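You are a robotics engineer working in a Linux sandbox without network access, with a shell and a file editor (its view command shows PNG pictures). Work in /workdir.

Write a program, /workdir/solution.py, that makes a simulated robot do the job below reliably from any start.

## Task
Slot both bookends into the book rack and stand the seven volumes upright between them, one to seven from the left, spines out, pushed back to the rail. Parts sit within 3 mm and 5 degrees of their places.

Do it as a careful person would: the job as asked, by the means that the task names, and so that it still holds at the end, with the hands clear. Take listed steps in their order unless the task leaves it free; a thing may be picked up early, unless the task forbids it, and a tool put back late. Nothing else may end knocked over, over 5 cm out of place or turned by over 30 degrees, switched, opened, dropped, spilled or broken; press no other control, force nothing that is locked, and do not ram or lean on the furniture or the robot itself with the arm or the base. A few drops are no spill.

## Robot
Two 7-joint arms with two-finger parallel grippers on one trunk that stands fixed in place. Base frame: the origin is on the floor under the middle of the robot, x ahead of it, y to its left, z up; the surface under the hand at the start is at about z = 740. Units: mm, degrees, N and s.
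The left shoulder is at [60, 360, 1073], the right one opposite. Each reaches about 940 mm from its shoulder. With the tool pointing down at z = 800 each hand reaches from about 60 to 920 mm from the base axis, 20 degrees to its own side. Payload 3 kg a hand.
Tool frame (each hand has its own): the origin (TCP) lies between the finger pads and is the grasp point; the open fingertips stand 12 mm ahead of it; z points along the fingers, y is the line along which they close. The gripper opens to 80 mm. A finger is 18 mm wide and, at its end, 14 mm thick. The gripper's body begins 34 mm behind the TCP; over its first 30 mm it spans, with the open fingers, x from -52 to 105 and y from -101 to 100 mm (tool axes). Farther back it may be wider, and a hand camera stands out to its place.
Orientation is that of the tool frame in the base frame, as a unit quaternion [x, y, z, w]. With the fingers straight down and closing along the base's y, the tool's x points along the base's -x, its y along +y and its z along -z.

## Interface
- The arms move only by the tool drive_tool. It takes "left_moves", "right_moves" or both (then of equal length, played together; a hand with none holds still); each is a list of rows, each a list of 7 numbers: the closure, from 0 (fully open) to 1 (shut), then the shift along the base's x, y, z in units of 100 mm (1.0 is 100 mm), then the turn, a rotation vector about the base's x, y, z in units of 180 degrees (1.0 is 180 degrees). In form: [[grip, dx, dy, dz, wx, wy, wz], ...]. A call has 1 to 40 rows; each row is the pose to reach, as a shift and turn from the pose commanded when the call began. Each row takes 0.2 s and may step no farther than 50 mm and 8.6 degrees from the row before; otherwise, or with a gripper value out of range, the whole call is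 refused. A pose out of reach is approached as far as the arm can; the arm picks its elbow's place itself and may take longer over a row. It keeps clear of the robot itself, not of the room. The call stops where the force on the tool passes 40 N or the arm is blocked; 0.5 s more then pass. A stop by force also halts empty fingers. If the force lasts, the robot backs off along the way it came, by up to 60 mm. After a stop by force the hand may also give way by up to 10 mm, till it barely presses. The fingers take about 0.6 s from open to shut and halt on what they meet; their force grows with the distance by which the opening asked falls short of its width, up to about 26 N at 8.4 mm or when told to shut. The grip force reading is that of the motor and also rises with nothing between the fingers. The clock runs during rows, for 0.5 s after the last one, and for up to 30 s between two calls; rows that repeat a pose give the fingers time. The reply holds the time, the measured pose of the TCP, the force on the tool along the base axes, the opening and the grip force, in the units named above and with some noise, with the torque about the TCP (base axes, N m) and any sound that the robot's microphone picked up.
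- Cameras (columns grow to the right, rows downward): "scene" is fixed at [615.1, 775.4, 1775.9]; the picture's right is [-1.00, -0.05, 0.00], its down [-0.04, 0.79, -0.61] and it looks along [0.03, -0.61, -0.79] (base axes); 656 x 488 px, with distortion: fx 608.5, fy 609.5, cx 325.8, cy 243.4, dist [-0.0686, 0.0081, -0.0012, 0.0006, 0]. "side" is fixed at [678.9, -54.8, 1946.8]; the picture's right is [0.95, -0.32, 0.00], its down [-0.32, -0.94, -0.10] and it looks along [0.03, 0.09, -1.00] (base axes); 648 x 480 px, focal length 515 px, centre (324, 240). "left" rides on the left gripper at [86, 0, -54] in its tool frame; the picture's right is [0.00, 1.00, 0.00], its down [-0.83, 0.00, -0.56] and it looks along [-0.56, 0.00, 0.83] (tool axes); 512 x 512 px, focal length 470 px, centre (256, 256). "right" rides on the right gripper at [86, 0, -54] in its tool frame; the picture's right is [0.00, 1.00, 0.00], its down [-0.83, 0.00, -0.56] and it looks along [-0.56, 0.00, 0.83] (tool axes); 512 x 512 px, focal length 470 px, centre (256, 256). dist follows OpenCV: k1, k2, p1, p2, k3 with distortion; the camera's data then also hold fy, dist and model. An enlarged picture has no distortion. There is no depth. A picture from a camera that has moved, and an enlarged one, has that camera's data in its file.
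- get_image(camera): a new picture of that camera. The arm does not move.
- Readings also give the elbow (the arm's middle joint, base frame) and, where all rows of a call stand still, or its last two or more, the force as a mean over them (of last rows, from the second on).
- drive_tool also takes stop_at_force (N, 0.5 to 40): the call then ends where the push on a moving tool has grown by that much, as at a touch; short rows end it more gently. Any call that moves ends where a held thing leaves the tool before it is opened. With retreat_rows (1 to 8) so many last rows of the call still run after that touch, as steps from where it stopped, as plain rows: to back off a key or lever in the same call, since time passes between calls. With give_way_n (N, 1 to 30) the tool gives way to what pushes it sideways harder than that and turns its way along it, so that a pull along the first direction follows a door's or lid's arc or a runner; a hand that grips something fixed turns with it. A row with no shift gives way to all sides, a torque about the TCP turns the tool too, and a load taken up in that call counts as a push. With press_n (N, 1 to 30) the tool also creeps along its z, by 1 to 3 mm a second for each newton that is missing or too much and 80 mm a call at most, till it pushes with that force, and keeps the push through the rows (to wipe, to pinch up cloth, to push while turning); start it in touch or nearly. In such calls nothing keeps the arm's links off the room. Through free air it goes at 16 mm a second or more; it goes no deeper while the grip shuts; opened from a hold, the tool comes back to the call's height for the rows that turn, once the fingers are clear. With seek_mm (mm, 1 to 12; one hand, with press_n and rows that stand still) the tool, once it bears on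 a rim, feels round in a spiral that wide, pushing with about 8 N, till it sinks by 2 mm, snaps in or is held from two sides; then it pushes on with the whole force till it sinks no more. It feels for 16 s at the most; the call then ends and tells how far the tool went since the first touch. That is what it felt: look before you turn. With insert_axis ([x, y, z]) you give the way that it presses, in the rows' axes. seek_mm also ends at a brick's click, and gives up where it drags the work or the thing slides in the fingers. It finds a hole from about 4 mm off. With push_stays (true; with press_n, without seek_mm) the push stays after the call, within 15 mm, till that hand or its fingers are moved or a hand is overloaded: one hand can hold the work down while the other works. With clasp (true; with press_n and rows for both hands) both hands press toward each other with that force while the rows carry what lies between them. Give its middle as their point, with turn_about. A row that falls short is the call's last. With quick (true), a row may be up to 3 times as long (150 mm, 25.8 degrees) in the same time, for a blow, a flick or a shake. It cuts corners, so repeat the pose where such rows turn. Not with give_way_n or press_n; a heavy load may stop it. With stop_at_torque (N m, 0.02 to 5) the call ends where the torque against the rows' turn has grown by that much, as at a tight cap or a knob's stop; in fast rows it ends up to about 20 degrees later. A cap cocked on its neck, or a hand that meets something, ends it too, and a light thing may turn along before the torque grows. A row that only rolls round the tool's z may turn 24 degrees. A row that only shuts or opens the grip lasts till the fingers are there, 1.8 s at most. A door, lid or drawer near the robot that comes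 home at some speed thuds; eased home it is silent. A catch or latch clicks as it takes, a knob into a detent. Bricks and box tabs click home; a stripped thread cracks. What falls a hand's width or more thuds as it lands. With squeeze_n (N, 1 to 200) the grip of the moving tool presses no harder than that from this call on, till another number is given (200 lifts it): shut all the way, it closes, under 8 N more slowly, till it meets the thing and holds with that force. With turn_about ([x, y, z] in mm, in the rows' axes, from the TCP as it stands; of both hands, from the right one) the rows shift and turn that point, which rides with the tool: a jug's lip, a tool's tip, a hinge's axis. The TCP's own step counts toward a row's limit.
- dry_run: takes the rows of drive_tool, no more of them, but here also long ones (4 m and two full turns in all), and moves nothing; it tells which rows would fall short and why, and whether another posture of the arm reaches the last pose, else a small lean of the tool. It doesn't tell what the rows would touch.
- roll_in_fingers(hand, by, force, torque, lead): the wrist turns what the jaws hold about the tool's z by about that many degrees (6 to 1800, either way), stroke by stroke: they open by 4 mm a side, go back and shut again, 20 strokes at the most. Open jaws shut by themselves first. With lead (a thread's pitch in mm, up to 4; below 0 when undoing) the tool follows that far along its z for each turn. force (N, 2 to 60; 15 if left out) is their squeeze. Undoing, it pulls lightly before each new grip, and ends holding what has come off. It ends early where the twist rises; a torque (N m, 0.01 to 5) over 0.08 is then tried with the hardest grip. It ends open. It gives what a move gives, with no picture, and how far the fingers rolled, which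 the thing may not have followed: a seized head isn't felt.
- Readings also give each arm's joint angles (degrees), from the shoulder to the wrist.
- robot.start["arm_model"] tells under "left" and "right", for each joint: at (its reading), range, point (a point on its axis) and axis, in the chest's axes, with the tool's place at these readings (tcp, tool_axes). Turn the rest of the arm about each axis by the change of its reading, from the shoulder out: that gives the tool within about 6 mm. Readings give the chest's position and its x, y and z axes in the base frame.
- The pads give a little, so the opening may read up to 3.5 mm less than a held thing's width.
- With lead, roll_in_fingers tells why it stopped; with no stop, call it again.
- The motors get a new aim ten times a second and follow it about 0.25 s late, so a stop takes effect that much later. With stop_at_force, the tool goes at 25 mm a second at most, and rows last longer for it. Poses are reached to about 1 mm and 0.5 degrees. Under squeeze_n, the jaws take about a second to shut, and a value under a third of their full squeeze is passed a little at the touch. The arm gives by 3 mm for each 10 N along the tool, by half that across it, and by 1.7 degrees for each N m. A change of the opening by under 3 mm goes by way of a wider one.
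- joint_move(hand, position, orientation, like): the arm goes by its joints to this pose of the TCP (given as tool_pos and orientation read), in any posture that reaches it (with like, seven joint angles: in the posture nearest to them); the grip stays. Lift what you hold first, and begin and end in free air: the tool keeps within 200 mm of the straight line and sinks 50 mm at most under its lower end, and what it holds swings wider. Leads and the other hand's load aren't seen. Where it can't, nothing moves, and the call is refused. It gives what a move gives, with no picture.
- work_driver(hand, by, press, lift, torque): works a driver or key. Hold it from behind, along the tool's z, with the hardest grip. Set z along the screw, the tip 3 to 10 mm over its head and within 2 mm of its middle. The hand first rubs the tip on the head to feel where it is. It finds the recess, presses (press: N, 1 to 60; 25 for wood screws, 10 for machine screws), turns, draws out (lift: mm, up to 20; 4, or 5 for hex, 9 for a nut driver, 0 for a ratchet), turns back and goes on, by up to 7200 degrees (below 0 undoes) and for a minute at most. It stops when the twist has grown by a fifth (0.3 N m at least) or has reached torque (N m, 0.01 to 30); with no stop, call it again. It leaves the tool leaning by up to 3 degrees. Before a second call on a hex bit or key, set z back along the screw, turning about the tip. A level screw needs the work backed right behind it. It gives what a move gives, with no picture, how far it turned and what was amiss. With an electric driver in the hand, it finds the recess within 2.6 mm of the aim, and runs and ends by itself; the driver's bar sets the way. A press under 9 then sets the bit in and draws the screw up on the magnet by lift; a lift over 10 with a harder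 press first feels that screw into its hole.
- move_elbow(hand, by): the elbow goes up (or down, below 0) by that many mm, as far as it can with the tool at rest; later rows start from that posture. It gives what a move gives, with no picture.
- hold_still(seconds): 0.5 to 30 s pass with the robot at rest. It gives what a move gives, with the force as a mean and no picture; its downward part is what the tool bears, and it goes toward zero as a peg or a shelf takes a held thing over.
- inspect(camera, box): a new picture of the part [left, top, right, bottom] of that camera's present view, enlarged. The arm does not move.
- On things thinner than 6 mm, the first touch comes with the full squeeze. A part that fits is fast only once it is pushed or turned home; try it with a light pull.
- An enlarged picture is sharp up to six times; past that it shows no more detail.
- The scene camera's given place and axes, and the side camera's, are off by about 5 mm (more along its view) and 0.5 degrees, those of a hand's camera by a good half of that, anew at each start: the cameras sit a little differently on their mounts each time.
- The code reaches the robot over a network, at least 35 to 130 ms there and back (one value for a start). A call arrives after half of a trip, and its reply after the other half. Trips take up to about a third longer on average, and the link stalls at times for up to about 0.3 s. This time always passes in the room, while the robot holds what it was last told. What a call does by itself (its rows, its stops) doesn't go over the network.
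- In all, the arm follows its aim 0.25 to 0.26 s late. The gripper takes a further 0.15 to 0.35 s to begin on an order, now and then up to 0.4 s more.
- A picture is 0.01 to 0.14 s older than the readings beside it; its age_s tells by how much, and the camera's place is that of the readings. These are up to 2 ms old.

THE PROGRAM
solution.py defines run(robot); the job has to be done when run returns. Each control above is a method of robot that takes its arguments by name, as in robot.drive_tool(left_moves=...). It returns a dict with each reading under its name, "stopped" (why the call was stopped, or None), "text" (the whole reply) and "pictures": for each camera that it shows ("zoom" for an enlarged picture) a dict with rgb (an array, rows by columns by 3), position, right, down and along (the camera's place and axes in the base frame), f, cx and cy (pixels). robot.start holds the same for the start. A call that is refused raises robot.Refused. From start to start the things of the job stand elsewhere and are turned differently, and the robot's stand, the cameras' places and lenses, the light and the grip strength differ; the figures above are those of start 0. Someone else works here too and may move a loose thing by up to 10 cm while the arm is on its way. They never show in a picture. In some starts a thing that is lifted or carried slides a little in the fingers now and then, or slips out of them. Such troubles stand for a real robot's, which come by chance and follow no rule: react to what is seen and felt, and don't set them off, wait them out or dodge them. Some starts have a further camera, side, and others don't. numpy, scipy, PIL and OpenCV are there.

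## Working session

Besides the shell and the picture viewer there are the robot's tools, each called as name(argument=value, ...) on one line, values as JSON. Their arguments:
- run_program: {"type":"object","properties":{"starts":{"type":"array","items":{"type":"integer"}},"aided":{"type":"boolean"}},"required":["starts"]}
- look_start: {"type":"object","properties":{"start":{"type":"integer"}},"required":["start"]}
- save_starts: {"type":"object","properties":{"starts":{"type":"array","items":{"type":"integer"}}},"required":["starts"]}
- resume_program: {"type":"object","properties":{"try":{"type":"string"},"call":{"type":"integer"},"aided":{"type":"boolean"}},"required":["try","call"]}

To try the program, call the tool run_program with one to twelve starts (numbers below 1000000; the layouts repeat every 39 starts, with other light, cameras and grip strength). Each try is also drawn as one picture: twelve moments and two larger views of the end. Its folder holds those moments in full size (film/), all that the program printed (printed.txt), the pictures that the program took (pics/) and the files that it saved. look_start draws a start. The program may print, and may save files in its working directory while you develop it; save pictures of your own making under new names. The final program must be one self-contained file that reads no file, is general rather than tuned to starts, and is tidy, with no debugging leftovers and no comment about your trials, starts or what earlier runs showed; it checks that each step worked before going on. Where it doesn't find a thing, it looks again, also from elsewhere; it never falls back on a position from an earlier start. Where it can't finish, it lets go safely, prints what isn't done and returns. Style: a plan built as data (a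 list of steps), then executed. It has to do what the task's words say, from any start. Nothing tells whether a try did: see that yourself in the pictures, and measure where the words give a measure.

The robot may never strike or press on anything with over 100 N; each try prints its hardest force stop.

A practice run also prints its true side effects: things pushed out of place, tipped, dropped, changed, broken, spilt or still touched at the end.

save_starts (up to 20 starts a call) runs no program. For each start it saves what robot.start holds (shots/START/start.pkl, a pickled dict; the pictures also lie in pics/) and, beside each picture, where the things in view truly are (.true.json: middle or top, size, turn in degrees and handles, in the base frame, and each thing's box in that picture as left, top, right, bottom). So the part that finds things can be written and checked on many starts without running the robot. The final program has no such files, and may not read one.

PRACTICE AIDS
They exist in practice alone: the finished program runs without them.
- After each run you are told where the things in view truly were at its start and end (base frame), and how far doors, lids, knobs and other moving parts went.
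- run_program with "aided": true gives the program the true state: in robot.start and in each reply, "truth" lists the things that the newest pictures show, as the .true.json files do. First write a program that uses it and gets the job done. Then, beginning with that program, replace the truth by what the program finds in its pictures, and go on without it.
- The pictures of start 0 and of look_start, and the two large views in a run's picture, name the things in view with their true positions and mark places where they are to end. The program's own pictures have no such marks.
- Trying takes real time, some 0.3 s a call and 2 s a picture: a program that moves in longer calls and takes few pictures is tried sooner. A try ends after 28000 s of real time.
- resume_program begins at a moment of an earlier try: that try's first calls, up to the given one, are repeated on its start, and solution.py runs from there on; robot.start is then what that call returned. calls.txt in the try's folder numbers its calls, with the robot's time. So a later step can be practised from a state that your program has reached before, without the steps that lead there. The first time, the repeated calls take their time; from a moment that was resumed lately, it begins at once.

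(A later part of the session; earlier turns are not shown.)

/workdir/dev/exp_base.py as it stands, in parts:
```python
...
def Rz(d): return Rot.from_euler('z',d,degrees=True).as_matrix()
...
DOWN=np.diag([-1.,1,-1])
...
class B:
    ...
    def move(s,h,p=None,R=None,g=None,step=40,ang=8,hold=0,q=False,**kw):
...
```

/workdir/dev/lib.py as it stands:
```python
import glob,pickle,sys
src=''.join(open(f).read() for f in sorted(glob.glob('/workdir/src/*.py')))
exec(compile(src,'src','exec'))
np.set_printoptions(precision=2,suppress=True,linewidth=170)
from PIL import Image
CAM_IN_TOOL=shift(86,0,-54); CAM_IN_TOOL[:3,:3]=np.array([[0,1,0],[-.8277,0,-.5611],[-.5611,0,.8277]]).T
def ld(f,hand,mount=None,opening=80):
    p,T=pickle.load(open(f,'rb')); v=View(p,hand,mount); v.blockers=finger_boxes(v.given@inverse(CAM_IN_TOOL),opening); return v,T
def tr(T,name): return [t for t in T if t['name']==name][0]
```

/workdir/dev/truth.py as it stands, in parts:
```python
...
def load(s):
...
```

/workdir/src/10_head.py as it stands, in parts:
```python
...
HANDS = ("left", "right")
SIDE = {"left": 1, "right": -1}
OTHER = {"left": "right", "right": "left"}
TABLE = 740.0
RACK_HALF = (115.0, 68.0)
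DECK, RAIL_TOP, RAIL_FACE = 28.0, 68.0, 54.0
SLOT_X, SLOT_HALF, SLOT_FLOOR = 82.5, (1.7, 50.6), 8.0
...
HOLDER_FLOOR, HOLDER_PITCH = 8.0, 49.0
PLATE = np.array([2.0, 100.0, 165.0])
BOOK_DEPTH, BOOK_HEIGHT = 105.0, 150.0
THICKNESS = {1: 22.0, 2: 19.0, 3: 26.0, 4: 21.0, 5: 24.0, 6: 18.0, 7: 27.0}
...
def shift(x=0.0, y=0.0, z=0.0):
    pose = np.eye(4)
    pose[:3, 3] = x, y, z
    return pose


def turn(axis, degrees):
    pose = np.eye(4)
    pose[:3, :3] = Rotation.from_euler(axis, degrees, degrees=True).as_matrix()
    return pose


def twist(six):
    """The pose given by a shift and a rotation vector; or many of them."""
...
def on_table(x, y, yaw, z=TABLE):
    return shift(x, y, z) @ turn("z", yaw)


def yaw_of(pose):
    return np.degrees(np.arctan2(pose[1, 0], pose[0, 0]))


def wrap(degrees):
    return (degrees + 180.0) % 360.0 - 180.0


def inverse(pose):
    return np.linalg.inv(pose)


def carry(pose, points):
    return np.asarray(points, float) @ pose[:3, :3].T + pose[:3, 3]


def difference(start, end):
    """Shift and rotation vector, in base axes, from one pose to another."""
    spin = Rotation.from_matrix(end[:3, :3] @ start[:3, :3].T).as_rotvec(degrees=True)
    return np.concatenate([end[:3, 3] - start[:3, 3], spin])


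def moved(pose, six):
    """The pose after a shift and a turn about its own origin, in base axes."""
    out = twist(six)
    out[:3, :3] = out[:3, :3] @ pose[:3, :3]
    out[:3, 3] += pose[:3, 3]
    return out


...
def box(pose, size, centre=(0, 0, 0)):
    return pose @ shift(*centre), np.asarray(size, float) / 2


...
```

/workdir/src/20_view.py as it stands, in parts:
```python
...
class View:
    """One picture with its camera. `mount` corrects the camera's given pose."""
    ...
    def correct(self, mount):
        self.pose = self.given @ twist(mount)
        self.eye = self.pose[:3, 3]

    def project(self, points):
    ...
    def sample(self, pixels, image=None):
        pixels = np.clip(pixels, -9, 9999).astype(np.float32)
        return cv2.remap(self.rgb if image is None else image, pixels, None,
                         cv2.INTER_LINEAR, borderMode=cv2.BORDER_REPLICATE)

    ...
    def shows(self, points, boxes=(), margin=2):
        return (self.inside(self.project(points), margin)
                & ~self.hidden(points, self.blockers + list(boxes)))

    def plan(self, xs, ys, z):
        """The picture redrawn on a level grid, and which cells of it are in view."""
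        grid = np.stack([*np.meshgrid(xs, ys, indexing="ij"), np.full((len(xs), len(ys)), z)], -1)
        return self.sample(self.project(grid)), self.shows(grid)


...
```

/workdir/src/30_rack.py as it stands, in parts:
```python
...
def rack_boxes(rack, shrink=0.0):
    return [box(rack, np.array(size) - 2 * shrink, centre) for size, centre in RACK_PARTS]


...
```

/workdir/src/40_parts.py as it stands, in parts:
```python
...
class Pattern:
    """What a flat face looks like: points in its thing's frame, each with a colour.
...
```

View /workdir/pics/a.png

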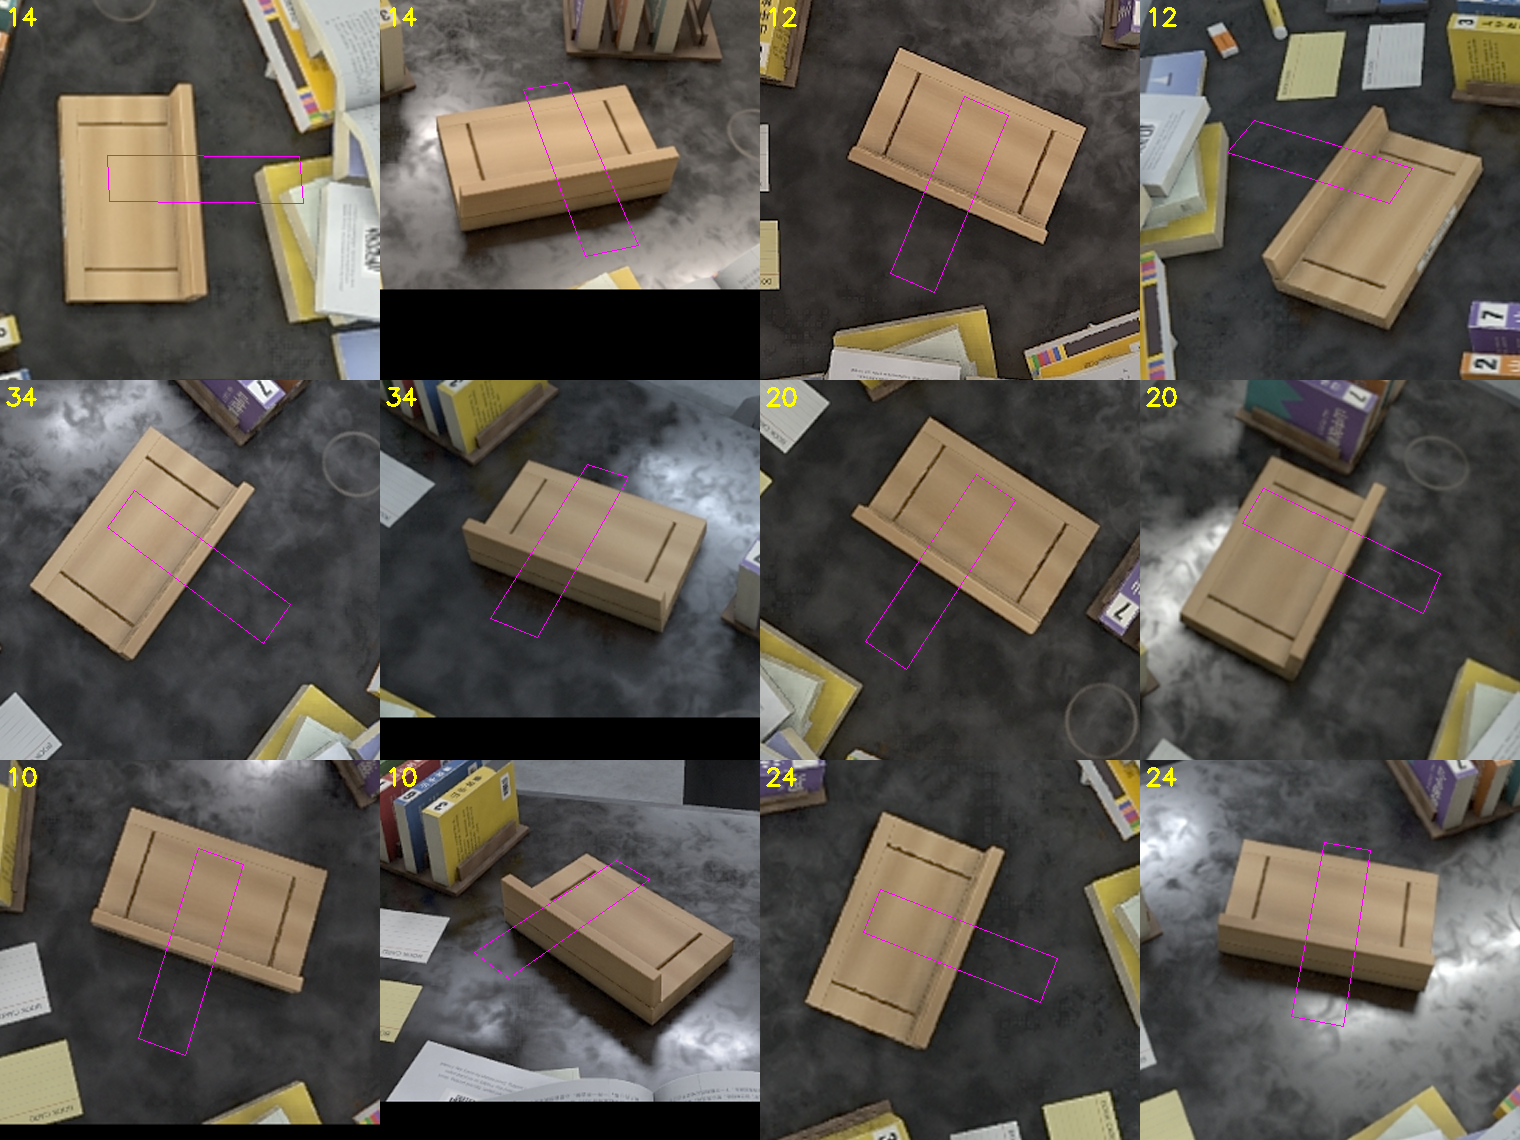

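```bash
cd /workdir; cp dev/exp_base.py solution.py; cat >> solution.py <<'E'
def run(robot):
    b=B(robot)
    b.move('left',[420,430,1100],DOWN,q=True); b.move('right',[600,-200,1050],DOWN,hold=2,q=True)
    for L,hold,kw in ((0.5,1,{}),(2,1,{}),(10,1,{}),(40,1,{}),(10,1,dict(stop_at_force=10)),(10,5,{})):
        P=[];W=[]
        for k in range(12):
            d=L*(1 if k%2 else -1)
            r=robot.drive_tool(right_moves=[[0,0,0,d/100,0,0,0]]*(1+hold),**kw)
            P.append(np.array(r['right_tool_pos'])+[0,0,0 if k%2 else L]); W.append(r['right_orientation'])
        P=np.array(P); print(L,hold,kw,'mean',P.mean(0),'sd',P.std(0),'diffsd',np.diff(P,axis=0).std(0),'ori',np.array(W).std(0)*115,'t',r['clock'])
    for A in (0.2,2,8):
        P=[];W=[]
        for k in range(12):
            d=A*(1 if k%2 else -1)
            r=robot.drive_tool(right_moves=[[0,0,0,0,0,0,d/180]]*2)
            P.append(r['right_tool_pos'])
            W.append(Rot.from_matrix(Rot.from_quat(r['right_orientation']).as_matrix()@DOWN).as_rotvec(degrees=True)+[0,0,0 if k%2 else A])
        print('turn',A,'sd',np.std(P,0),'mean',np.mean(W,0),'ori',np.std(W,0))
    for rows in ([[0,1,0,0,0,0,0],[0,1,0,-1,0,0,.5]],[[0,1,0,0,0,0,0],[0,4,0,-1,0,0,0],[0,1,0,0,0,0,0]],[[0,0,0,0,0,0,-.5],[0,0,0,0,0,0,-.9]],[[0,0,0,0,0,0,.5],[0,0,0,0,0,0,1.],[0,0,0,0,0,0,1.2]]):
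        r=robot.dry_run(right_moves=rows); print({k:v for k,v in r.items() if k!='pictures'})
    print(robot.hold_still(seconds=1)['text'])
E
```

```text
(no output)
```

run_program(starts=[32])

```text
start 32: the program ran to its end; ended at 129 s after 115 calls; force stops 0; side effects: none; picture: runs/010_start32/film.png
truly, at the start (base frame, mm): book rack middle [663.0, -57.0, 774.0], turned -90.0 degrees; slot-in bookend middle [651.0, 323.0, 830.0], turned -84.0 degrees; teal volume middle [657.0, 273.0, 800.0], turned -84.0 degrees; orange volume middle [662.0, 224.0, 800.0], turned -84.0 degrees; purple volume middle [668.0, 175.0, 800.0], turned -84.0 degrees; yellow volume middle [590.0, -240.0, 800.0], turned -95.0 degrees; blue volume middle [586.0, -289.0, 800.0], turned -95.0 degrees; red volume middle [582.0, -338.0, 800.0], turned -95.0 degrees; green volume middle [578.0, -387.0, 800.0], turned -95.0 degrees; slot-in bookend middle [574.0, -438.0, 830.0], turned -95.0 degrees; small book holder middle [659.0, 248.0, 755.0], turned -84.0 degrees; long book holder middle [582.0, -338.0, 755.0], turned -95.0 degrees; book card middle [750.0, -305.0, 740.0]
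truly, at the end (base frame, mm): book rack middle [663.0, -57.0, 774.0], turned -90.0 degrees; slot-in bookend middle [651.0, 323.0, 830.0], turned -84.0 degrees; teal volume middle [657.0, 273.0, 800.0], turned -84.0 degrees; orange volume middle [662.0, 224.0, 800.0], turned -84.0 degrees; purple volume middle [668.0, 175.0, 800.0], turned -84.0 degrees; yellow volume middle [590.0, -240.0, 800.0], turned -95.0 degrees; blue volume middle [586.0, -289.0, 800.0], turned -95.0 degrees; red volume middle [582.0, -338.0, 800.0], turned -95.0 degrees; green volume middle [578.0, -387.0, 800.0], turned -95.0 degrees; slot-in bookend middle [574.0, -438.0, 830.0], turned -95.0 degrees; long book holder middle [582.0, -338.0, 755.0], turned -95.0 degrees; book card middle [750.0, -305.0, 740.0]; book card middle [860.0, -295.0, 740.0]; ink pad middle [780.0, -450.0, 748.0], turned -90.0 degrees
.18 -200.02 1049.97] sd [0.47 0.45 0.23] diffsd [0.39 0.31 0.47] ori [0. 0. 0. 0.] t 17.1
2 1 {} mean [ 600.48 -200.28 1050.04] sd [0.35 0.38 0.42] diffsd [0.31 0.36 0.48] ori [0. 0. 0. 0.] t 29.3
10 1 {} mean [ 599.77 -199.69 1050.07] sd [0.47 0.51 0.47] diffsd [0.78 0.45 0.37] ori [0. 0. 0. 0.] t 41.4
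40 1 {} mean [ 599.4  -200.64 1049.31] sd [0.72 0.61 0.65] diffsd [0.94 0.87 0.82] ori [0. 0. 0. 0.] t 53.8
10 1 {'stop_at_force': 10} mean [ 599.58 -200.4  1050.01] sd [0.65 0.37 0.35] diffsd [0.58 0.53 0.48] ori [0. 0. 0. 0.] t 68.3
10 5 {} mean [ 600.12 -200.52 1049.69] sd [0.36 0.52 0.29] diffsd [0.39 0.27 0.32] ori [0. 0. 0. 0.] t 90.0
turn 0.2 sd [0.24 0.34 0.47] mean [0.  0.  0.1] ori [0.  0.  0.1]
turn 2 sd [0.25 0.3  0.21] mean [0.   0.   0.05] ori [0.   0.   0.11]
turn 8 sd [0.34 0.18 0.09] mean [ 0.   -0.02 -0.01] ori [0.   0.04 0.09]
{'stopped': None, 'text': 'every row is in reach', 'every row is in reach': ''}
{'stopped': None, 'text': 'right hand would fall short: row 2, 3 (row 2: the arm is stretched; short by 170.0 mm and 0.0 degrees; another posture of the arm reaches the last pose)', 'right hand would fall short': 'row 2, 3 (row 2: the arm is stretched; short by 170.0 mm and 0.0 degrees; another posture of the arm reaches the last pose)'}
{'stopped': None, 'text': 'right hand would fall short: row 2 (row 2: joint 7 at its end (1 is at the shoulder); short by 0.0 mm and 14.0 degrees; another posture of the arm reaches the last pose)', 'right hand would fall short': 'row 2 (row 2: joint 7 at its end (1 is at the shoulder); short by 0.0 mm and 14.0 degrees; another posture of the arm reaches the last pose)'}
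{'stopped': None, 'text': 'every row is in reach', 'every row is in reach': ''}
clock: 128.5
left_tool_pos: [419.7, 430.2, 1099.1]
left_orientation: [0.0, 1.0, 0.0, 0.0]
left_ft_force: [0.7, -0.6, 0.2]
left_mean force: [0.08, 0.0, -0.17]
left_torque: [0.03, 0.0, 0.01]
left_gripper_width: 79.9
left_grip_force: 0.0
left_joint angles: [1.8, -34.5, -11.4, 146.8, -6.9, 67.3, -5.0]
left_elbow: [-50.8, 379.5, 1378.0]
right_tool_pos: [600.3, -200.3, 1049.9]
right_orientation: [0.0, 1.0, 0.0, 0.001]
right_ft_force: [-0.7, -0.6, 0.0]
right_mean force: [0.15, -0.04, -0.05]
right_torque: [0.01, -0.01, 0.0]
right_gripper_width: 80.1
right_grip_force: 0.1
right_joint angles: [8.6, 3.8, 8.0, 117.1, -0.6, 59.1, 16.9]
right_elbow: [158.9, -333.7, 1382.0]
chest position: [-0.0, -0.0, 1072.9]
chest axes: [[1.0, 0.0, 0.0], [0.0, 1.0, 0.0], [0.0, 0.0, 1.0]]
```

```bash
cd /workdir
cat >> src/40_parts.py <<'E'


def plate_outline():
    """Points on a bookend's outline, above the part that a slot hides, and their outward directions."""
    top, marks = PLATE[2] / 2, []
    for s in (1, -1):
        marks += [(s * 50, z, s, 0) for z in np.arange(top - 132, top - 15, 6)]
        marks += [(s * 20, z, -s, 0) for z in np.arange(top - 132, top - 73, 6)]
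        marks += [(s * y, top, 0, 1) for y in np.arange(2, 35, 4)]
        for a in np.radians(np.arange(8, 90, 15)):
            y, z = s * np.cos(a), np.sin(a)
            marks += [(s * 35 + 15 * y, top - 15 + 15 * z, y, z), (20 * y, top - 73 + 20 * z, -y, -z)]
    marks = np.insert(np.array(marks, float), (0, 2), 0, axis=1)
    return marks[:, :3], marks[:, 3:]


def fit_bookend(view, guess, across, along, others=()):
    """The pose of a standing bookend near the guess, and how clearly its outline shows."""
    points, outward = plate_outline()
    keep = view.shows(carry(guess, points), others)
    if keep.mean() < 0.4:
        return guess, 0.0
    points, outward = points[keep], outward[keep]
    at, beyond = (view.project(carry(guess, points + step)) for step in (0, outward))
    beside = view.project(carry(guess, points + np.cross(outward, (1, 0, 0)))) - at
    normal = beside[:, ::-1] * (1, -1) / np.linalg.norm(beside, axis=1, keepdims=True)
    normal *= np.sign(((beyond - at) * normal).sum(1, keepdims=True))
    image, foot = cv2.GaussianBlur(view.rgb, None, 1.0), shift(z=SLOT_DEPTH / 2 - PLATE[2] / 2)

    def best_of(shifts, slides, leans):
        offsets = np.array([(x, y, 0, 0, lean, 0) for x in shifts for y in slides for lean in leans])
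        poses = guess @ foot @ twist(offsets) @ inverse(foot)
        face = np.sign(carry(inverse(guess), view.eye)[0]) * np.array([PLATE[0] / 2, 0, 0])
        pixels = view.project((points + face) @ poses[:, :3, :3].transpose(0, 2, 1) + poses[:, None, :3, 3])
        outer, inner, deeper = (view.sample(pixels + step * normal, image) for step in (3, -3, -7))
        scores = (np.minimum(np.linalg.norm(outer - inner, axis=2), 40)
                  - np.minimum(np.linalg.norm(deeper - inner, axis=2), 40)
                  - 0.2 * np.ptp(inner, axis=2)).mean(1)
        return offsets[scores.argmax()], poses[scores.argmax()], float(scores.max())

    rough, _, _ = best_of(np.arange(-across, across + 0.1), np.arange(-along, along + 0.1), np.arange(-3, 3.1))
    fine = np.linspace(-1, 1, 9)
    return best_of(rough[0] + min(across, 1) * fine, rough[1] + min(along, 1) * fine, rough[4] + fine)[1:]


def plate_tip():
    """How the near edge of a held bookend ends against the deck, drawn on the plane of its foot."""
    x, y = np.mgrid[-7:7.1:0.5, -9:12.1:0.5]
    dark = cv2.GaussianBlur(np.float32((np.abs(x) < 1.1) & (y > 0)), None, 0.8).reshape(-1, 1)
    points = np.column_stack([x.ravel(), y.ravel() - PLATE[1] / 2, np.full(x.size, -PLATE[2] / 2)])
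    return Pattern(points, dark * (45, 45, 45) + (1 - dark) * (180, 145, 95), 0.3)
E
sed -i 's/^SLOT_X, SLOT_HALF, SLOT_FLOOR = .*/SLOT_X, SLOT_HALF, SLOT_DEPTH = 82.5, (1.7, 50.6), 20.0/' src/10_head.py
cat > dev/t_end.py <<'E'
exec(open('/workdir/dev/lib.py').read())
import time
M=pickle.load(open('dev/mounts009.pkl','rb'))
for s in M:
  for h in HANDS:
    v,T=ld(f'runs/009_start{s}/end_{h}.pkl',h)
    t=[t for t in T if 'bookend' in t['name'] and t['centre'][1]*SIDE[h]>0][0]
    b=on_table(*t['centre'][:2],t['yaw'],830.5); t0=time.time()
    p,sc=fit_bookend(v,b@shift(5,-4),12,12); t1=time.time()-t0
    v.correct(M[s][h]); p2,sc2=fit_bookend(v,b@shift(5,-4),12,12)
    print(s,h,'%.1f'%sc,carry(inverse(b)@p,[0,0,70]),'cal %.1f'%sc2,carry(inverse(b)@p2,[0,0,70]),'lean %.1f'%difference(np.eye(4),inverse(b)@p2)[4],'wrong %.1f %.1f'%(fit_bookend(v,b@shift(-SIDE[h]*45,0),12,12)[1],fit_bookend(v,b@shift(SIDE[h]*50,0),12,12)[1]),'%.1fs'%t1)
E
python dev/t_end.py
```

```text
40 left 27.7 [-2.72  4.25 69.91] cal 27.8 [-1.09  0.5  69.89] lean -2.2 wrong 7.0 8.8 0.2s
40 right 30.9 [-0.65 -3.25 69.93] cal 29.6 [ 2.84  0.   69.84] lean 2.7 wrong 7.5 10.4 0.2s
45 left 28.5 [-2.59 -0.   69.89] cal 28.0 [-1.22  0.25 69.86] lean -2.5 wrong 5.9 8.0 0.2s
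45 right 30.2 [ 1.84 -5.   69.84] cal 30.1 [ 2.84  0.   69.84] lean 2.8 wrong 8.4 10.2 0.3s
50 left 25.1 [-2.34  0.   69.84] cal 25.9 [-1.35  0.   69.93] lean -1.8 wrong 6.9 9.6 0.2s
50 right 26.7 [ 0.96  1.75 69.8 ] cal 28.4 [ 2.72  0.25 69.91] lean 2.0 wrong 7.8 10.6 0.2s
53 left 25.4 [-0.98  1.   69.95] cal 24.5 [-1.34  0.75 69.84] lean -2.7 wrong 6.7 8.0 0.2s
53 right 29.1 [-0.78  2.5  69.86] cal 29.0 [ 1.21  0.5  69.8 ] lean 3.0 wrong 7.1 9.7 0.2s
56 left 24.9 [-3.71  3.75 69.8 ] cal 25.7 [-1.59  0.75 69.84] lean -2.7 wrong 9.4 9.0 0.3s
56 right 24.4 [ 1.72  2.75 69.91] cal 23.6 [ 2.59  0.5  69.84] lean 2.8 wrong 7.6 11.1 0.2s
62 left 24.4 [-4.33  3.25 69.77] cal 25.2 [-2.59  0.5  69.84] lean -2.8 wrong 6.9 8.8 0.2s
62 right 29.6 [-0.28  1.25 69.86] cal 30.0 [ 2.72 -0.5  69.91] lean 2.0 wrong 7.9 11.5 0.2s
72 left 23.5 [-2.1  -1.5  69.93] cal 22.9 [-2.22  0.75 69.86] lean -2.5 wrong 7.4 9.0 0.2s
72 right 26.5 [ 1.58 -2.25 69.77] cal 26.3 [ 1.97  0.   69.86] lean 2.5 wrong 7.7 9.8 0.2s
77 left 21.4 [-2.84 -2.   69.84] cal 22.2 [-2.22  0.75 69.86] lean -2.5 wrong 7.5 10.2 0.3s
77 right 29.1 [ 4.22 -3.   69.86] cal 29.2 [ 2.34 -0.   69.89] lean 2.2 wrong 7.2 10.9 0.3s
```

```bash
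cd /workdir; cat > src/50_reach.py <<'E'


# ---------------------------------------------------------------- where the hands can go

FRONT = turn("z", 90) @ DOWN
BY_SPINE = shift(0, 10 - BOOK_DEPTH / 2, 0) @ turn("x", 90) @ FRONT
BY_TOP = shift(0, 12.5 - BOOK_DEPTH / 2, BOOK_HEIGHT / 2 - 12) @ FRONT
BY_EDGE = shift(0, 0, PLATE[2] / 2 - 15) @ FRONT
PROUD = -66.0
ROW_CLEAR = 158.0


def shoulder(hand):
    return np.array([60.0, SIDE[hand] * 360.0, 1073.0])


def wrist_angles(hand, tools):
    """How far each tool is turned about the vertical, counted so that no way between two
    such angles passes the wrist's stop; and the angle midway between the stops."""
    ahead = tools[..., :3, 3] - shoulder(hand)
    middle = np.degrees(np.arctan2(ahead[..., 1], ahead[..., 0])) - SIDE[hand] * 45
    spin = tools @ DOWN
    angle = np.degrees(np.arctan2(spin[..., 1, 0] - spin[..., 0, 1], spin[..., 0, 0] + spin[..., 1, 1]))
    return middle + wrap(angle - middle), middle


def spare_reach(hand, tools):
    """How far each tool pose is inside the arm's reach (mm) and the wrist's range (half degrees)."""
    axis = tools[..., :3, 2]
    wrist = tools[..., :3, 3] - 207 * axis - shoulder(hand)
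    along = (wrist * axis).sum(-1)
    across = np.sqrt(np.maximum((wrist * wrist).sum(-1) - along ** 2, 0))
    angle, middle = wrist_angles(hand, tools)
    return np.minimum(719 - np.hypot(along, across - 88), 2 * (158 - np.abs(angle - middle)))


def grid_points(*blocks, spacing=22.0):
    """Points that fill boxes, each given by its least and greatest corner."""
    return np.concatenate([list(itertools.product(*[
        np.linspace(a, b, int(np.ceil((b - a) / spacing)) + 1) for a, b in zip(*block)])) for block in blocks])


HAND_BODY = grid_points(((-25, -101, -34), (25, 101, -34)), ((-52, -15, -43), (-30, 15, -43)),
                        ((-52, -15, -85), (-52, 15, -85)), ((44, -20, -45), (110, 20, -45)),
                        ((-55, -40, -130), (55, 40, -130)))
FINGERS = grid_points(((-12, -48, -22), (12, 48, -22)), ((-9, -36, 12), (9, 36, 12)))
RACK_FOOT = grid_points(*[((-115, y, 5), (115, y, 5)) for y in (-68, 68)],
                        *[((x, -68, 5), (x, 68, 5)) for x in (-115, 115)], spacing=15)


def clearance(poses, points, boxes):
    """For each pose, the least distance from its points to any of the boxes."""
    least = np.full(len(poses), 999.0)
    for pose, half in boxes:
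        local = inverse(pose) @ poses
        beyond = np.abs(points @ local[:, :3, :3].transpose(0, 2, 1) + local[:, None, :3, 3]) - half
        least = np.minimum(least, np.linalg.norm(np.maximum(beyond, 0), axis=2).min(1))
    return least


def volume_size(number):
    return np.array([THICKNESS[number], BOOK_DEPTH, BOOK_HEIGHT])


def volume_place(number):
    """Where a volume belongs in the rack's frame, with the slack shared evenly."""
    inner = SLOT_X - PLATE[0] / 2
    gap = (2 * inner - sum(THICKNESS.values())) / (len(THICKNESS) + 1)
    x = number * gap + sum(THICKNESS[n] for n in range(1, number)) + THICKNESS[number] / 2 - inner
    return shift(x, RAIL_FACE - BOOK_DEPTH / 2, DECK + BOOK_HEIGHT / 2)


def bookend_place(end):
    return shift(end * SLOT_X, 0, DECK - SLOT_DEPTH + PLATE[2] / 2)


def nearer_hand(pose):
    return min(HANDS, key=lambda hand: np.linalg.norm(pose[:3, 3] - shoulder(hand)))


def rail_grip(x, lean, cant, flip):
    """A grip on the rail in the rack's frame; the tool may lean along it and cant across it."""
    y = (RAIL_FACE + RACK_HALF[1]) / 2 - 5 * np.sin(np.radians(cant))
    z = RAIL_TOP - (7 if cant else 13 if lean else 16)
    return shift(x, y, z) @ turn("x", cant) @ turn("y", lean) @ turn("z", flip) @ DOWN


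class RackPlanner:
    """Finds where the rack should stand so that both hands reach it, and how to get it there."""

    def __init__(self, volumes, bookends, rack):
        self.volumes = volumes
        self.tall = ([box(pose, volume_size(n)) for n, pose in volumes.items()]
                     + [box(pose, PLATE) for pose in bookends])
        self.holders = [box(on_table(*pose[:2, 3], yaw_of(pose)), (HOLDER_PITCH + 5, 160, 60))
                        for pose in (*volumes.values(), *bookends)]
        self.known_free = [carry(pose, half * (x, y, 0))[:2] for pose, half in self.holders + rack_boxes(rack)
                           for x in (1, -1) for y in (1, -1)]

    def room(self, racks, overhang=12):
        """The room around each rack pose: to the holders, and to the edge of the ground known to be free."""
        hull = ConvexHull(self.known_free).equations
        corners = (racks @ np.array([(x * 115, y * 68, 0, 1) for x in (1, -1) for y in (1, -1)]).T)[:, :2]
        inside = overhang - (hull[:, :2] @ corners + hull[:, 2:]).max((1, 2))
        room = np.zeros(len(racks))
        room[inside > 0] = clearance(racks[inside > 0], RACK_FOOT, self.holders)
        return np.minimum(room, 10 + inside)

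    def working_reach(self, racks):
        """The spare reach for the farthest of the moves that fill the rack."""
        high = shift(z=ROW_CLEAR + 12)
        spare = [spare_reach(OTHER[nearer_hand(pose)], racks @ high @ volume_place(n) @ shift(y=-27) @ BY_TOP)
                 for n, pose in self.volumes.items()]
        ends = [[spare_reach(hand, racks @ high @ bookend_place(end * SIDE[hand]) @ BY_EDGE) for hand in HANDS]
                for end in (1, -1)]
        return np.min(spare + [np.min(ends, 1).max(0)], 0)

    def well_placed(self, racks):
        return (self.working_reach(racks) > 15) & (racks[:, 1, 0] < -0.2)

    def grip_margin(self, hand, racks, grip):
        """Positive where the hand can take that grip without touching anything else."""
        tools = racks @ grip
        margin = np.min([spare_reach(hand, pose) for pose in (tools, tools @ shift(z=-45))], 0) - 4
        if clearance(grip[None], HAND_BODY, rack_boxes(np.eye(4)) + [box(shift(z=-50), (2e3, 2e3, 100))])[0] < 5:
            return np.full(len(racks), -99.0)
        room = clearance(tools[margin > 0], np.vstack([HAND_BODY, FINGERS]), self.tall)
        margin[margin > 0] = np.minimum(margin[margin > 0], 3 * (room - 7))
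        return margin

    def lifting_grips(self):
        return [(hand, lean, rail_grip(0, lean, 0, flip))
                for hand in HANDS for lean in (0, 12, -12, 23, -23) for flip in (0, 180)]

    def lifts(self, rack):
        """Ways to carry the rack to a good place, best first: hand, grip and the rack's poses."""
        goals = np.array([on_table(x, y, yaw) for x in range(300, 830, 10)
                          for y in range(-240, 241, 10) for yaw in range(-165, -14, 5)])
        goals = goals[self.well_placed(goals)]
        room = self.room(goals)
        goals, room = goals[room > 10], room[room > 10]
        merit = (np.minimum(room, 25) + 0.5 * np.minimum(self.working_reach(goals), 50) - 30 * goals[:, 1, 0]
                 - 0.05 * np.linalg.norm(goals[:, :3, 3] - rack[:3, 3], axis=1))
        up, ways = shift(z=SPINE_LEVEL - TABLE + 15), []
        for hand, lean, grip in self.lifting_grips():
            start = min(self.grip_margin(hand, rack[None], grip)[0], spare_reach(hand, shift(z=20) @ rack @ grip))
            if start > 0 and len(goals):
                end = np.minimum(self.grip_margin(hand, goals, grip), spare_reach(hand, up @ goals @ grip) - 4)
                score = merit + np.minimum(np.minimum(start, end), 20) - 0.3 * abs(lean) - 999 * (end <= 0)
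                if score.max() > -500:
                    ways.append((score.max(), hand, grip, goals[score.argmax()]))
        return [way[1:] for way in sorted(ways, key=lambda way: -way[0])]

    def tows(self, rack):
        """Ways to drag the rack to where it can be used or lifted, best first."""
        ways = []
        for x in (-100, -55, 0, 55, 100):
            paths = np.array([towed(rack, (x, RAIL_FACE + 7), heading) for heading in range(0, 360, 15)])
            racks = paths.reshape(-1, 4, 4)
            least = min(self.room(rack[None], 30)[0] - 1, 8)
            free = np.cumprod((self.room(racks, 30) > least).reshape(paths.shape[:2]), 1).ravel() > 0
            gain = np.max([self.grip_margin(hand, racks, grip) for hand, _, grip in self.lifting_grips()], 0)
            gain = np.minimum(gain, 30) + 60 * self.well_placed(racks) - 1.5 * (np.arange(len(racks)) % paths.shape[1])
            for hand, lean, cant, flip in itertools.product(HANDS, range(-45, 46, 15), (0, 12, 22, 32), (0, 180)):
                grip = rail_grip(x, lean, cant, flip)
                start = self.grip_margin(hand, rack[None], grip)[0]
                if start > 0:
                    held = np.cumprod((self.grip_margin(hand, racks, grip) > 0).reshape(paths.shape[:2]), 1)
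                    score = gain + min(start, 10) - 1.5 * cant - 0.1 * abs(lean) - 999 * ~(free & (held.ravel() > 0))
                    path, step = divmod(score.argmax(), paths.shape[1])
                    if score.max() > -500:
                        ways.append((score.max(), hand, grip, paths[path, :step + 1]))
        return [way[1:] for way in sorted(ways, key=lambda way: -way[0])]


def towed(rack, point, heading, step=15.0, count=14, gyration=110.0):
    """The poses that the rack passes, sliding freely, when a point of it is drawn along a line."""
    pull, poses = step * np.array([np.cos(np.radians(heading)), np.sin(np.radians(heading))]), []
    for _ in range(count):
        lever = rack[:2, :2] @ (-point[1], point[0]) / gyration
        slide = np.linalg.solve(np.eye(2) + np.outer(lever, lever), pull)
        rack = moved(rack, [*slide, 0, 0, 0, np.degrees(lever @ slide / gyration)])
        poses.append(rack)
    return poses
E
sed -i 's/^from scipy.optimize import .*/from scipy.optimize import least_squares\nfrom scipy.spatial import ConvexHull/' src/10_head.py
cat > dev/t_plan.py <<'E'
exec(open('/workdir/dev/lib.py').read())
sys.path.insert(0,'dev'); from truth import load
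import time
N={'red':1,'orange':2,'yellow':3,'green':4,'teal':5,'blue':6,'purple':7}
def f(r): return '(%4d %4d %4d)'%(r[0,3],r[1,3],yaw_of(r))
def g(h,G): return '%s x%d axis %s'%(h[0],G[0,3],G[:2,2])
for s in (map(int,sys.argv[1:]) if sys.argv[1:] else range(39)):
    t,_=load(s); r=t['book rack']; R=on_table(*r['centre'][:2],r['yaw'])
    V={N[k.split()[0]]:on_table(*v['centre'][:2],v['yaw']+90,800.5)@LYING for k,v in t.items() if 'volume' in k}
    E=[on_table(*v['centre'][:2],v['yaw'],830.5) for k,v in t.items() if 'bookend' in k]
    P=RackPlanner(V,E,R); o='%2d '%s+f(R); t0=time.time()
    for k in range(4):
        if P.well_placed(R[None])[0]: o+=' OK reach %d room %d'%(P.working_reach(R[None])[0],P.room(R[None])[0]); break
        L=P.lifts(R)
        if L: h,G,R=L[0]; o+=' lift '+g(h,G)+f(R); continue
        T=P.tows(R)
        if not T: o+=' STUCK'; break
        h,G,path=T[0]; R=path[-1]; o+=' TOW %d '%(15*len(path))+g(h,G)+f(R)
    print(o,'%.0fs'%(time.time()-t0),flush=True)
E
python dev/t_plan.py
```

```text
 0 ( 796   62   36) lift l x0 axis [0. 0.]( 700   50  -85) OK reach 45 room 22 5s
 1 ( 805   46  123) lift l x0 axis [-0.  0.]( 670   20 -109) OK reach 52 room 24 6s
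 2 ( 781  -63  118) lift r x0 axis [-0.  0.]( 700  -30  -89) OK reach 53 room 24 7s
 3 ( 752  -52   79) lift l x0 axis [-0.  0.]( 680  -10 -109) OK reach 61 room 25 8s
 4 ( 805   61 -174) lift l x0 axis [-0.39  0.  ]( 670   60  -89) OK reach 54 room 30 6s
 5 ( 839   56   19) TOW 60 l x-100 axis [0.26 0.  ]( 812   32   34) lift l x0 axis [0.21 0.  ]( 710   30  -85) OK reach 49 room 25 16s
 6 ( 825   20   -1) TOW 15 l x-100 axis [0.   0.37]( 837   16   -3) TOW 15 l x0 axis [0.26 0.  ]( 843   29   -4) TOW 15 l x0 axis [0.26 0.  ]( 843   44   -4) TOW 15 l x0 axis [0.26 0.  ]( 837   31   -2) 29s
 7 ( 757    9  -92) OK reach 15 room 21 0s
 8 ( 760   68  150) lift l x0 axis [-0.21  0.  ]( 710   60  -89) OK reach 25 room 16 4s
 9 ( 616   15  135) lift l x0 axis [0. 0.]( 620   10  -89) OK reach 121 room 38 9s
10 ( 716  -90 -123) lift r x0 axis [-0.  0.]( 680  -70  -95) OK reach 50 room 41 6s
11 ( 813  -41  152) TOW 15 r x0 axis [0. 0.]( 825  -39  154) TOW 15 r x0 axis [0. 0.]( 834  -28  156) TOW 15 r x55 axis [0. 0.]( 836  -17  152) TOW 15 r x55 axis [0. 0.]( 823  -16  150) 41s
12 ( 841   40 -115) TOW 165 r x100 axis [-0.5  0. ]( 791  146 -148) lift l x0 axis [-0.39  0.  ]( 670   50  -95) OK reach 54 room 39 11s
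13 ( 751   82  -43) lift l x0 axis [0. 0.]( 700   40  -85) OK reach 51 room 29 7s
14 ( 871 -127  -91) TOW 105 r x100 axis [-0.26  0.51]( 821 -136 -117) TOW 30 r x55 axis [-0.26  0.  ]( 802 -140 -125) TOW 60 r x100 axis [0.26 0.  ]( 791  -91 -134) TOW 15 r x100 axis [0.26 0.  ]( 784  -97 -138) 28s
15 ( 657  -51 -177) lift l x0 axis [0. 0.]( 660  -50  -89) OK reach 70 room 28 6s
16 ( 833   83 -108) TOW 135 l x-55 axis [0.   0.53]( 711   61  -90) OK reach 22 room 16 6s
17 ( 435  -12   -3) lift l x0 axis [0. 0.]( 430  -10  -89) OK reach 118 room 31 5s
18 ( 776  -69  146) lift r x0 axis [-0.  0.]( 720  -70  -95) OK reach 20 room 23 4s
19 ( 856  -11   53) TOW 45 r x-100 axis [0. 0.]( 830    0   42) lift l x0 axis [0.21 0.  ]( 710   10  -89) OK reach 54 room 35 9s
20 ( 808  -58  -84) TOW 105 r x0 axis [-0.26  0.36]( 703  -61  -81) OK reach 20 room 20 5s
21 ( 799  -79  163) lift r x0 axis [-0.  0.]( 680  -60  -89) OK reach 50 room 28 3s
22 ( 829   -6  100) lift r x0 axis [-0.  0.]( 730  -50 -100) OK reach 18 room 24 4s
23 ( 814   38  -96) TOW 105 l x0 axis [0.   0.53]( 712   60  -91) OK reach 21 room -4 7s
24 ( 805  -54 -124) TOW 45 r x55 axis [-0.26  0.  ]( 775  -51 -135) lift r x0 axis [-0.21  0.  ]( 700  -30  -89) OK reach 53 room 25 12s
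25 ( 717   88 -168) lift l x0 axis [0. 0.]( 690   50  -80) OK reach 52 room 29 6s
26 ( 697  -42  -91) OK reach 49 room 18 0s
27 ( 820    7 -173) lift r x0 axis [-0.21  0.  ]( 710  -20  -95) OK reach 54 room 22 4s
28 ( 673  -46  -96) OK reach 71 room 22 0s
29 ( 820  -20  117) lift r x0 axis [-0.21  0.  ]( 730  -20 -100) OK reach 30 room 24 5s
30 ( 712  -32   -5) TOW 30 l x55 axis [0.26 0.  ]( 731  -39  -12) lift l x0 axis [0. 0.]( 620  -60  -89) OK reach 92 room 13 11s
31 ( 659  -98  -22) TOW 30 r x55 axis [0. 0.]( 647 -119  -27) lift r x0 axis [-0.21  0.  ]( 650 -110 -100) OK reach 51 room 25 16s
32 ( 663  -57  -89) OK reach 64 room 22 0s
33 ( 704   44  160) TOW 30 l x100 axis [0. 0.]( 684   52  153) TOW 15 l x100 axis [0. 0.]( 685   59  149) TOW 15 l x100 axis [0. 0.]( 681   52  153) TOW 15 l x100 axis [0. 0.]( 686   59  149) 38s
34 ( 834   25  -80) TOW 105 l x-55 axis [0.   0.53]( 757    9  -57) lift l x0 axis [0.21 0.  ]( 720   10  -89) OK reach 46 room 10 7s
35 ( 864   21   71) TOW 60 r x-100 axis [0. 0.]( 828   27   56) lift l x0 axis [0. 0.]( 700   30  -89) OK reach 50 room 29 7s
36 ( 756  -26 -163) lift r x0 axis [-0.  0.]( 700  -30  -89) OK reach 53 room 26 5s
37 ( 724  -51   87) lift r x0 axis [0. 0.]( 720  -30  -85) OK reach 31 room 22 3s
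38 ( 860  -77 -177) TOW 15 r x55 axis [0. 0.]( 859  -65  179) TOW 15 r x55 axis [0. 0.]( 855  -55  176) TOW 15 r x55 axis [0. 0.]( 855  -44  173) TOW 15 r x55 axis [0. 0.]( 854  -33  169) 22s
```

```bash
cd /workdir; cat > dev/t_goal.py <<'E'
exec(open('/workdir/dev/lib.py').read())
sys.path.insert(0,'dev'); from truth import load
N={'red':1,'orange':2,'yellow':3,'green':4,'teal':5,'blue':6,'purple':7}
def f(r): return '(%4d %4d %4d)'%(r[0,3],r[1,3],yaw_of(r))
goals=np.array([on_table(x,y,yaw) for x in range(450,830,10) for y in range(-240,241,10) for yaw in range(-180,180,5)])
ims=[]
for s in map(int,sys.argv[1:]):
    t,st=load(s); r=t['book rack']; R=on_table(*r['centre'][:2],r['yaw'])
    V={N[k.split()[0]]:on_table(*v['centre'][:2],v['yaw']+90,800.5)@LYING for k,v in t.items() if 'volume' in k}
    E=[on_table(*v['centre'][:2],v['yaw'],830.5) for k,v in t.items() if 'bookend' in k]
    P=RackPlanner(V,E,R); w=P.working_reach(goals); G=goals[w>0]; w=w[w>0]
    for oh in (12,40):
        room=P.room(G,oh); o=[]
        for lo in range(-180,180,30):
            y=np.degrees(np.arctan2(G[:,1,0],G[:,0,0])); m=(y>=lo-.1)&(y<lo+29)&(room>7)
            if m.any(): i=np.where(m)[0][np.minimum(w[m],4*room[m]).argmax()]; o.append(f(G[i])+'w%d r%d'%(w[i],room[i]))
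        print(s,oh,*o)
    v=View(st['pictures']['scene'],'scene'); xs=np.arange(1050,350,-1.5); ys=np.arange(400,-400,-1.5)
    im=np.ascontiguousarray((255*(v.plan(xs,ys,740)[0]/255)**.7).astype(np.uint8))
    for pose,half in P.holders+rack_boxes(R):
        q=carry(pose,half*np.array([[1,1,0],[1,-1,0],[-1,-1,0],[-1,1,0]])); cv2.polylines(im,[np.int32(np.c_[(400-q[:,1])/1.5,(1050-q[:,0])/1.5])],True,(255,0,255),1)
    cv2.putText(im,str(s),(5,25),0,.8,(255,255,0),2); ims.append(im)
while len(ims)%3: ims.append(0*im)
Image.fromarray(np.vstack([np.hstack(ims[i:i+3]) for i in range(0,len(ims),3)])).save('pics/a.png')
E
python dev/t_goal.py 6 11 14 33 38 18
```

```text
6 12
6 40 ( 670   10  -15)w2 r10
11 12 ( 760  -20  -95)w10 r8 ( 750  -20  -89)w19 r13
11 40 ( 730  -20  -95)w36 r9 ( 720  -20  -89)w43 r13
14 12
14 40
33 12 ( 670   50  -89)w60 r7
33 40 ( 640   50  -89)w82 r9 ( 680   60  -35)w7 r12 ( 670   70  -19)w19 r10
38 12 ( 730  -50 -105)w11 r11
38 40 ( 710  -20 -105)w40 r12 ( 730  -40  -89)w24 r10
18 12 ( 710  -60  -95)w34 r14 ( 720  -60  -89)w20 r15
18 40 ( 680  -60  -95)w56 r13 ( 690  -60  -89)w42 r14
```

View /workdir/pics/a.png

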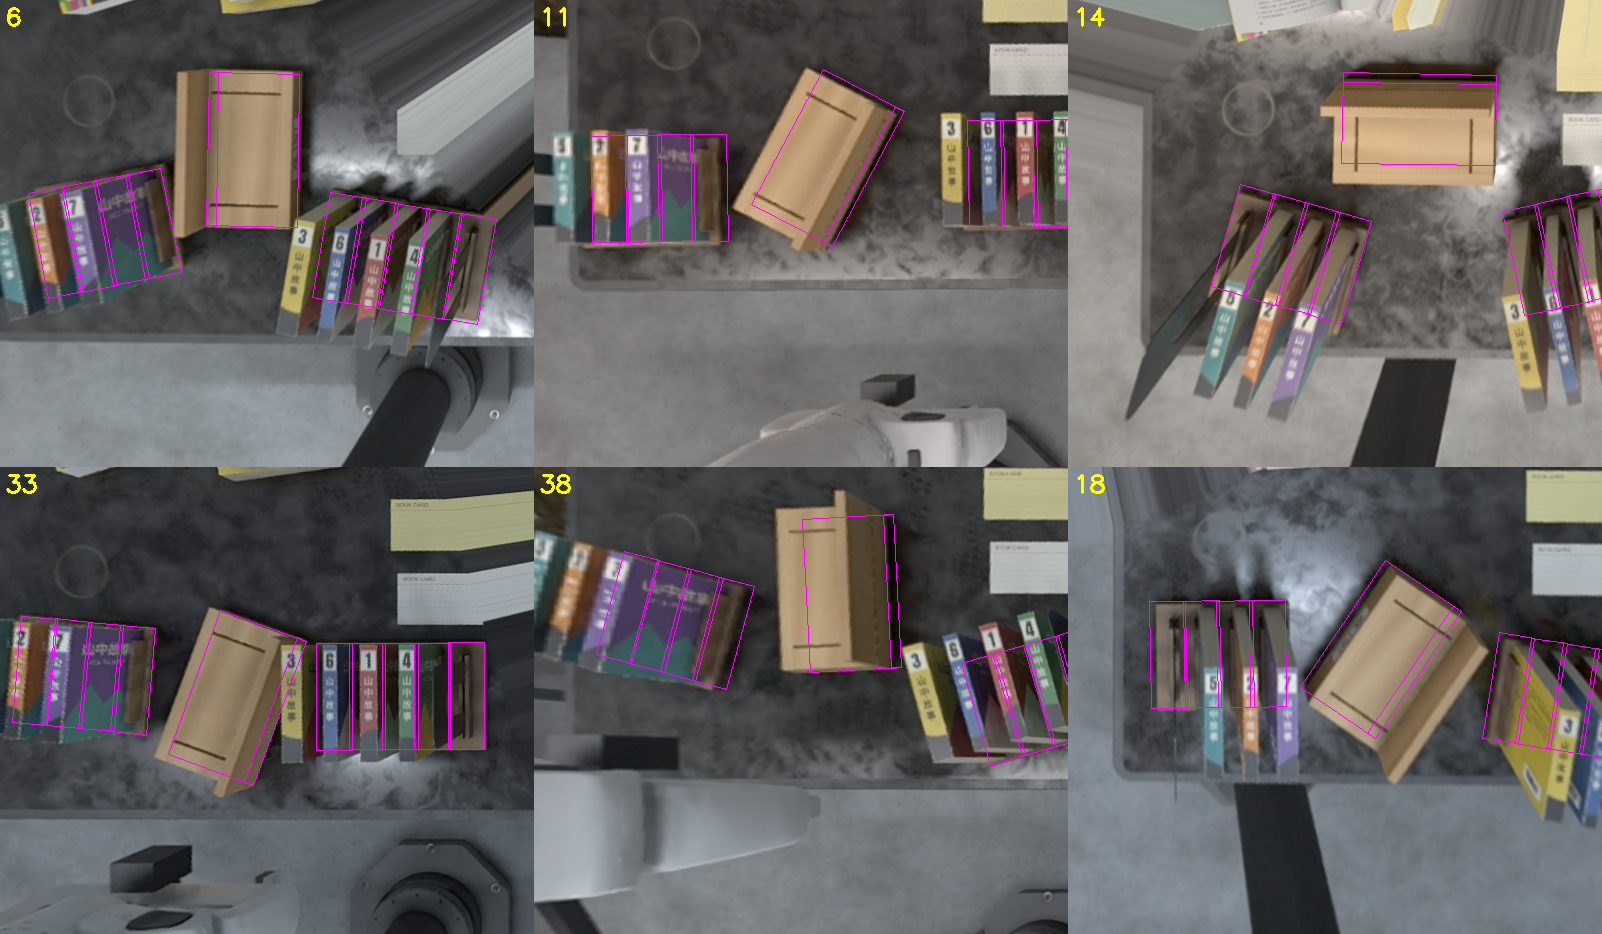

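```bash
cd /workdir; cp dev/exp_base.py solution.py; cat >> solution.py <<'E'
import re
def run(robot):
    b=B(robot)
    b.move('left',[420,500,1100],DOWN,q=True); b.move('right',[600,-200,1050],DOWN,hold=2,q=True)
    p0=b.pose('right')[0]
    for be in (20,38):
      for z in (900,1070):
        o=[]
        for D in (550,650,700,730,750,765,775,790,800):
            p=np.array([60+D*np.cos(np.radians(be)),-360+D*np.sin(np.radians(be)),z]); d=list((p-p0)/100)
            rows=[[0,*d,0,0,0]]+[[0,*d,0,0,(be-a)/180] for a in range(90,181,5)]
            t=robot.dry_run(right_moves=rows)['text']; m=re.search(r'\(row (\d+): (.{12})',t)
            o.append('%d:%s'%(D,'%d %s'%(90+5*(int(m[1])-3),m[2][:7]) if m else 'all'))
        print(be,z,o)
    b.move('right',[60+700*np.cos(.5),-360+700*np.sin(.5),1070],DOWN,q=True)
    for a in (-60,-90,-100,-110,-120):
        l=b.move('right',None,Rz(a)@DOWN,hold=1); print(l['right_joint angles'],l['right_elbow'],l['clock'])
    for a in (-60,0):
        l=b.move('right',None,Rz(a)@DOWN,hold=1); print(l['right_joint angles'],l['right_elbow'],l['clock'])
E
```

```text
(no output)
```

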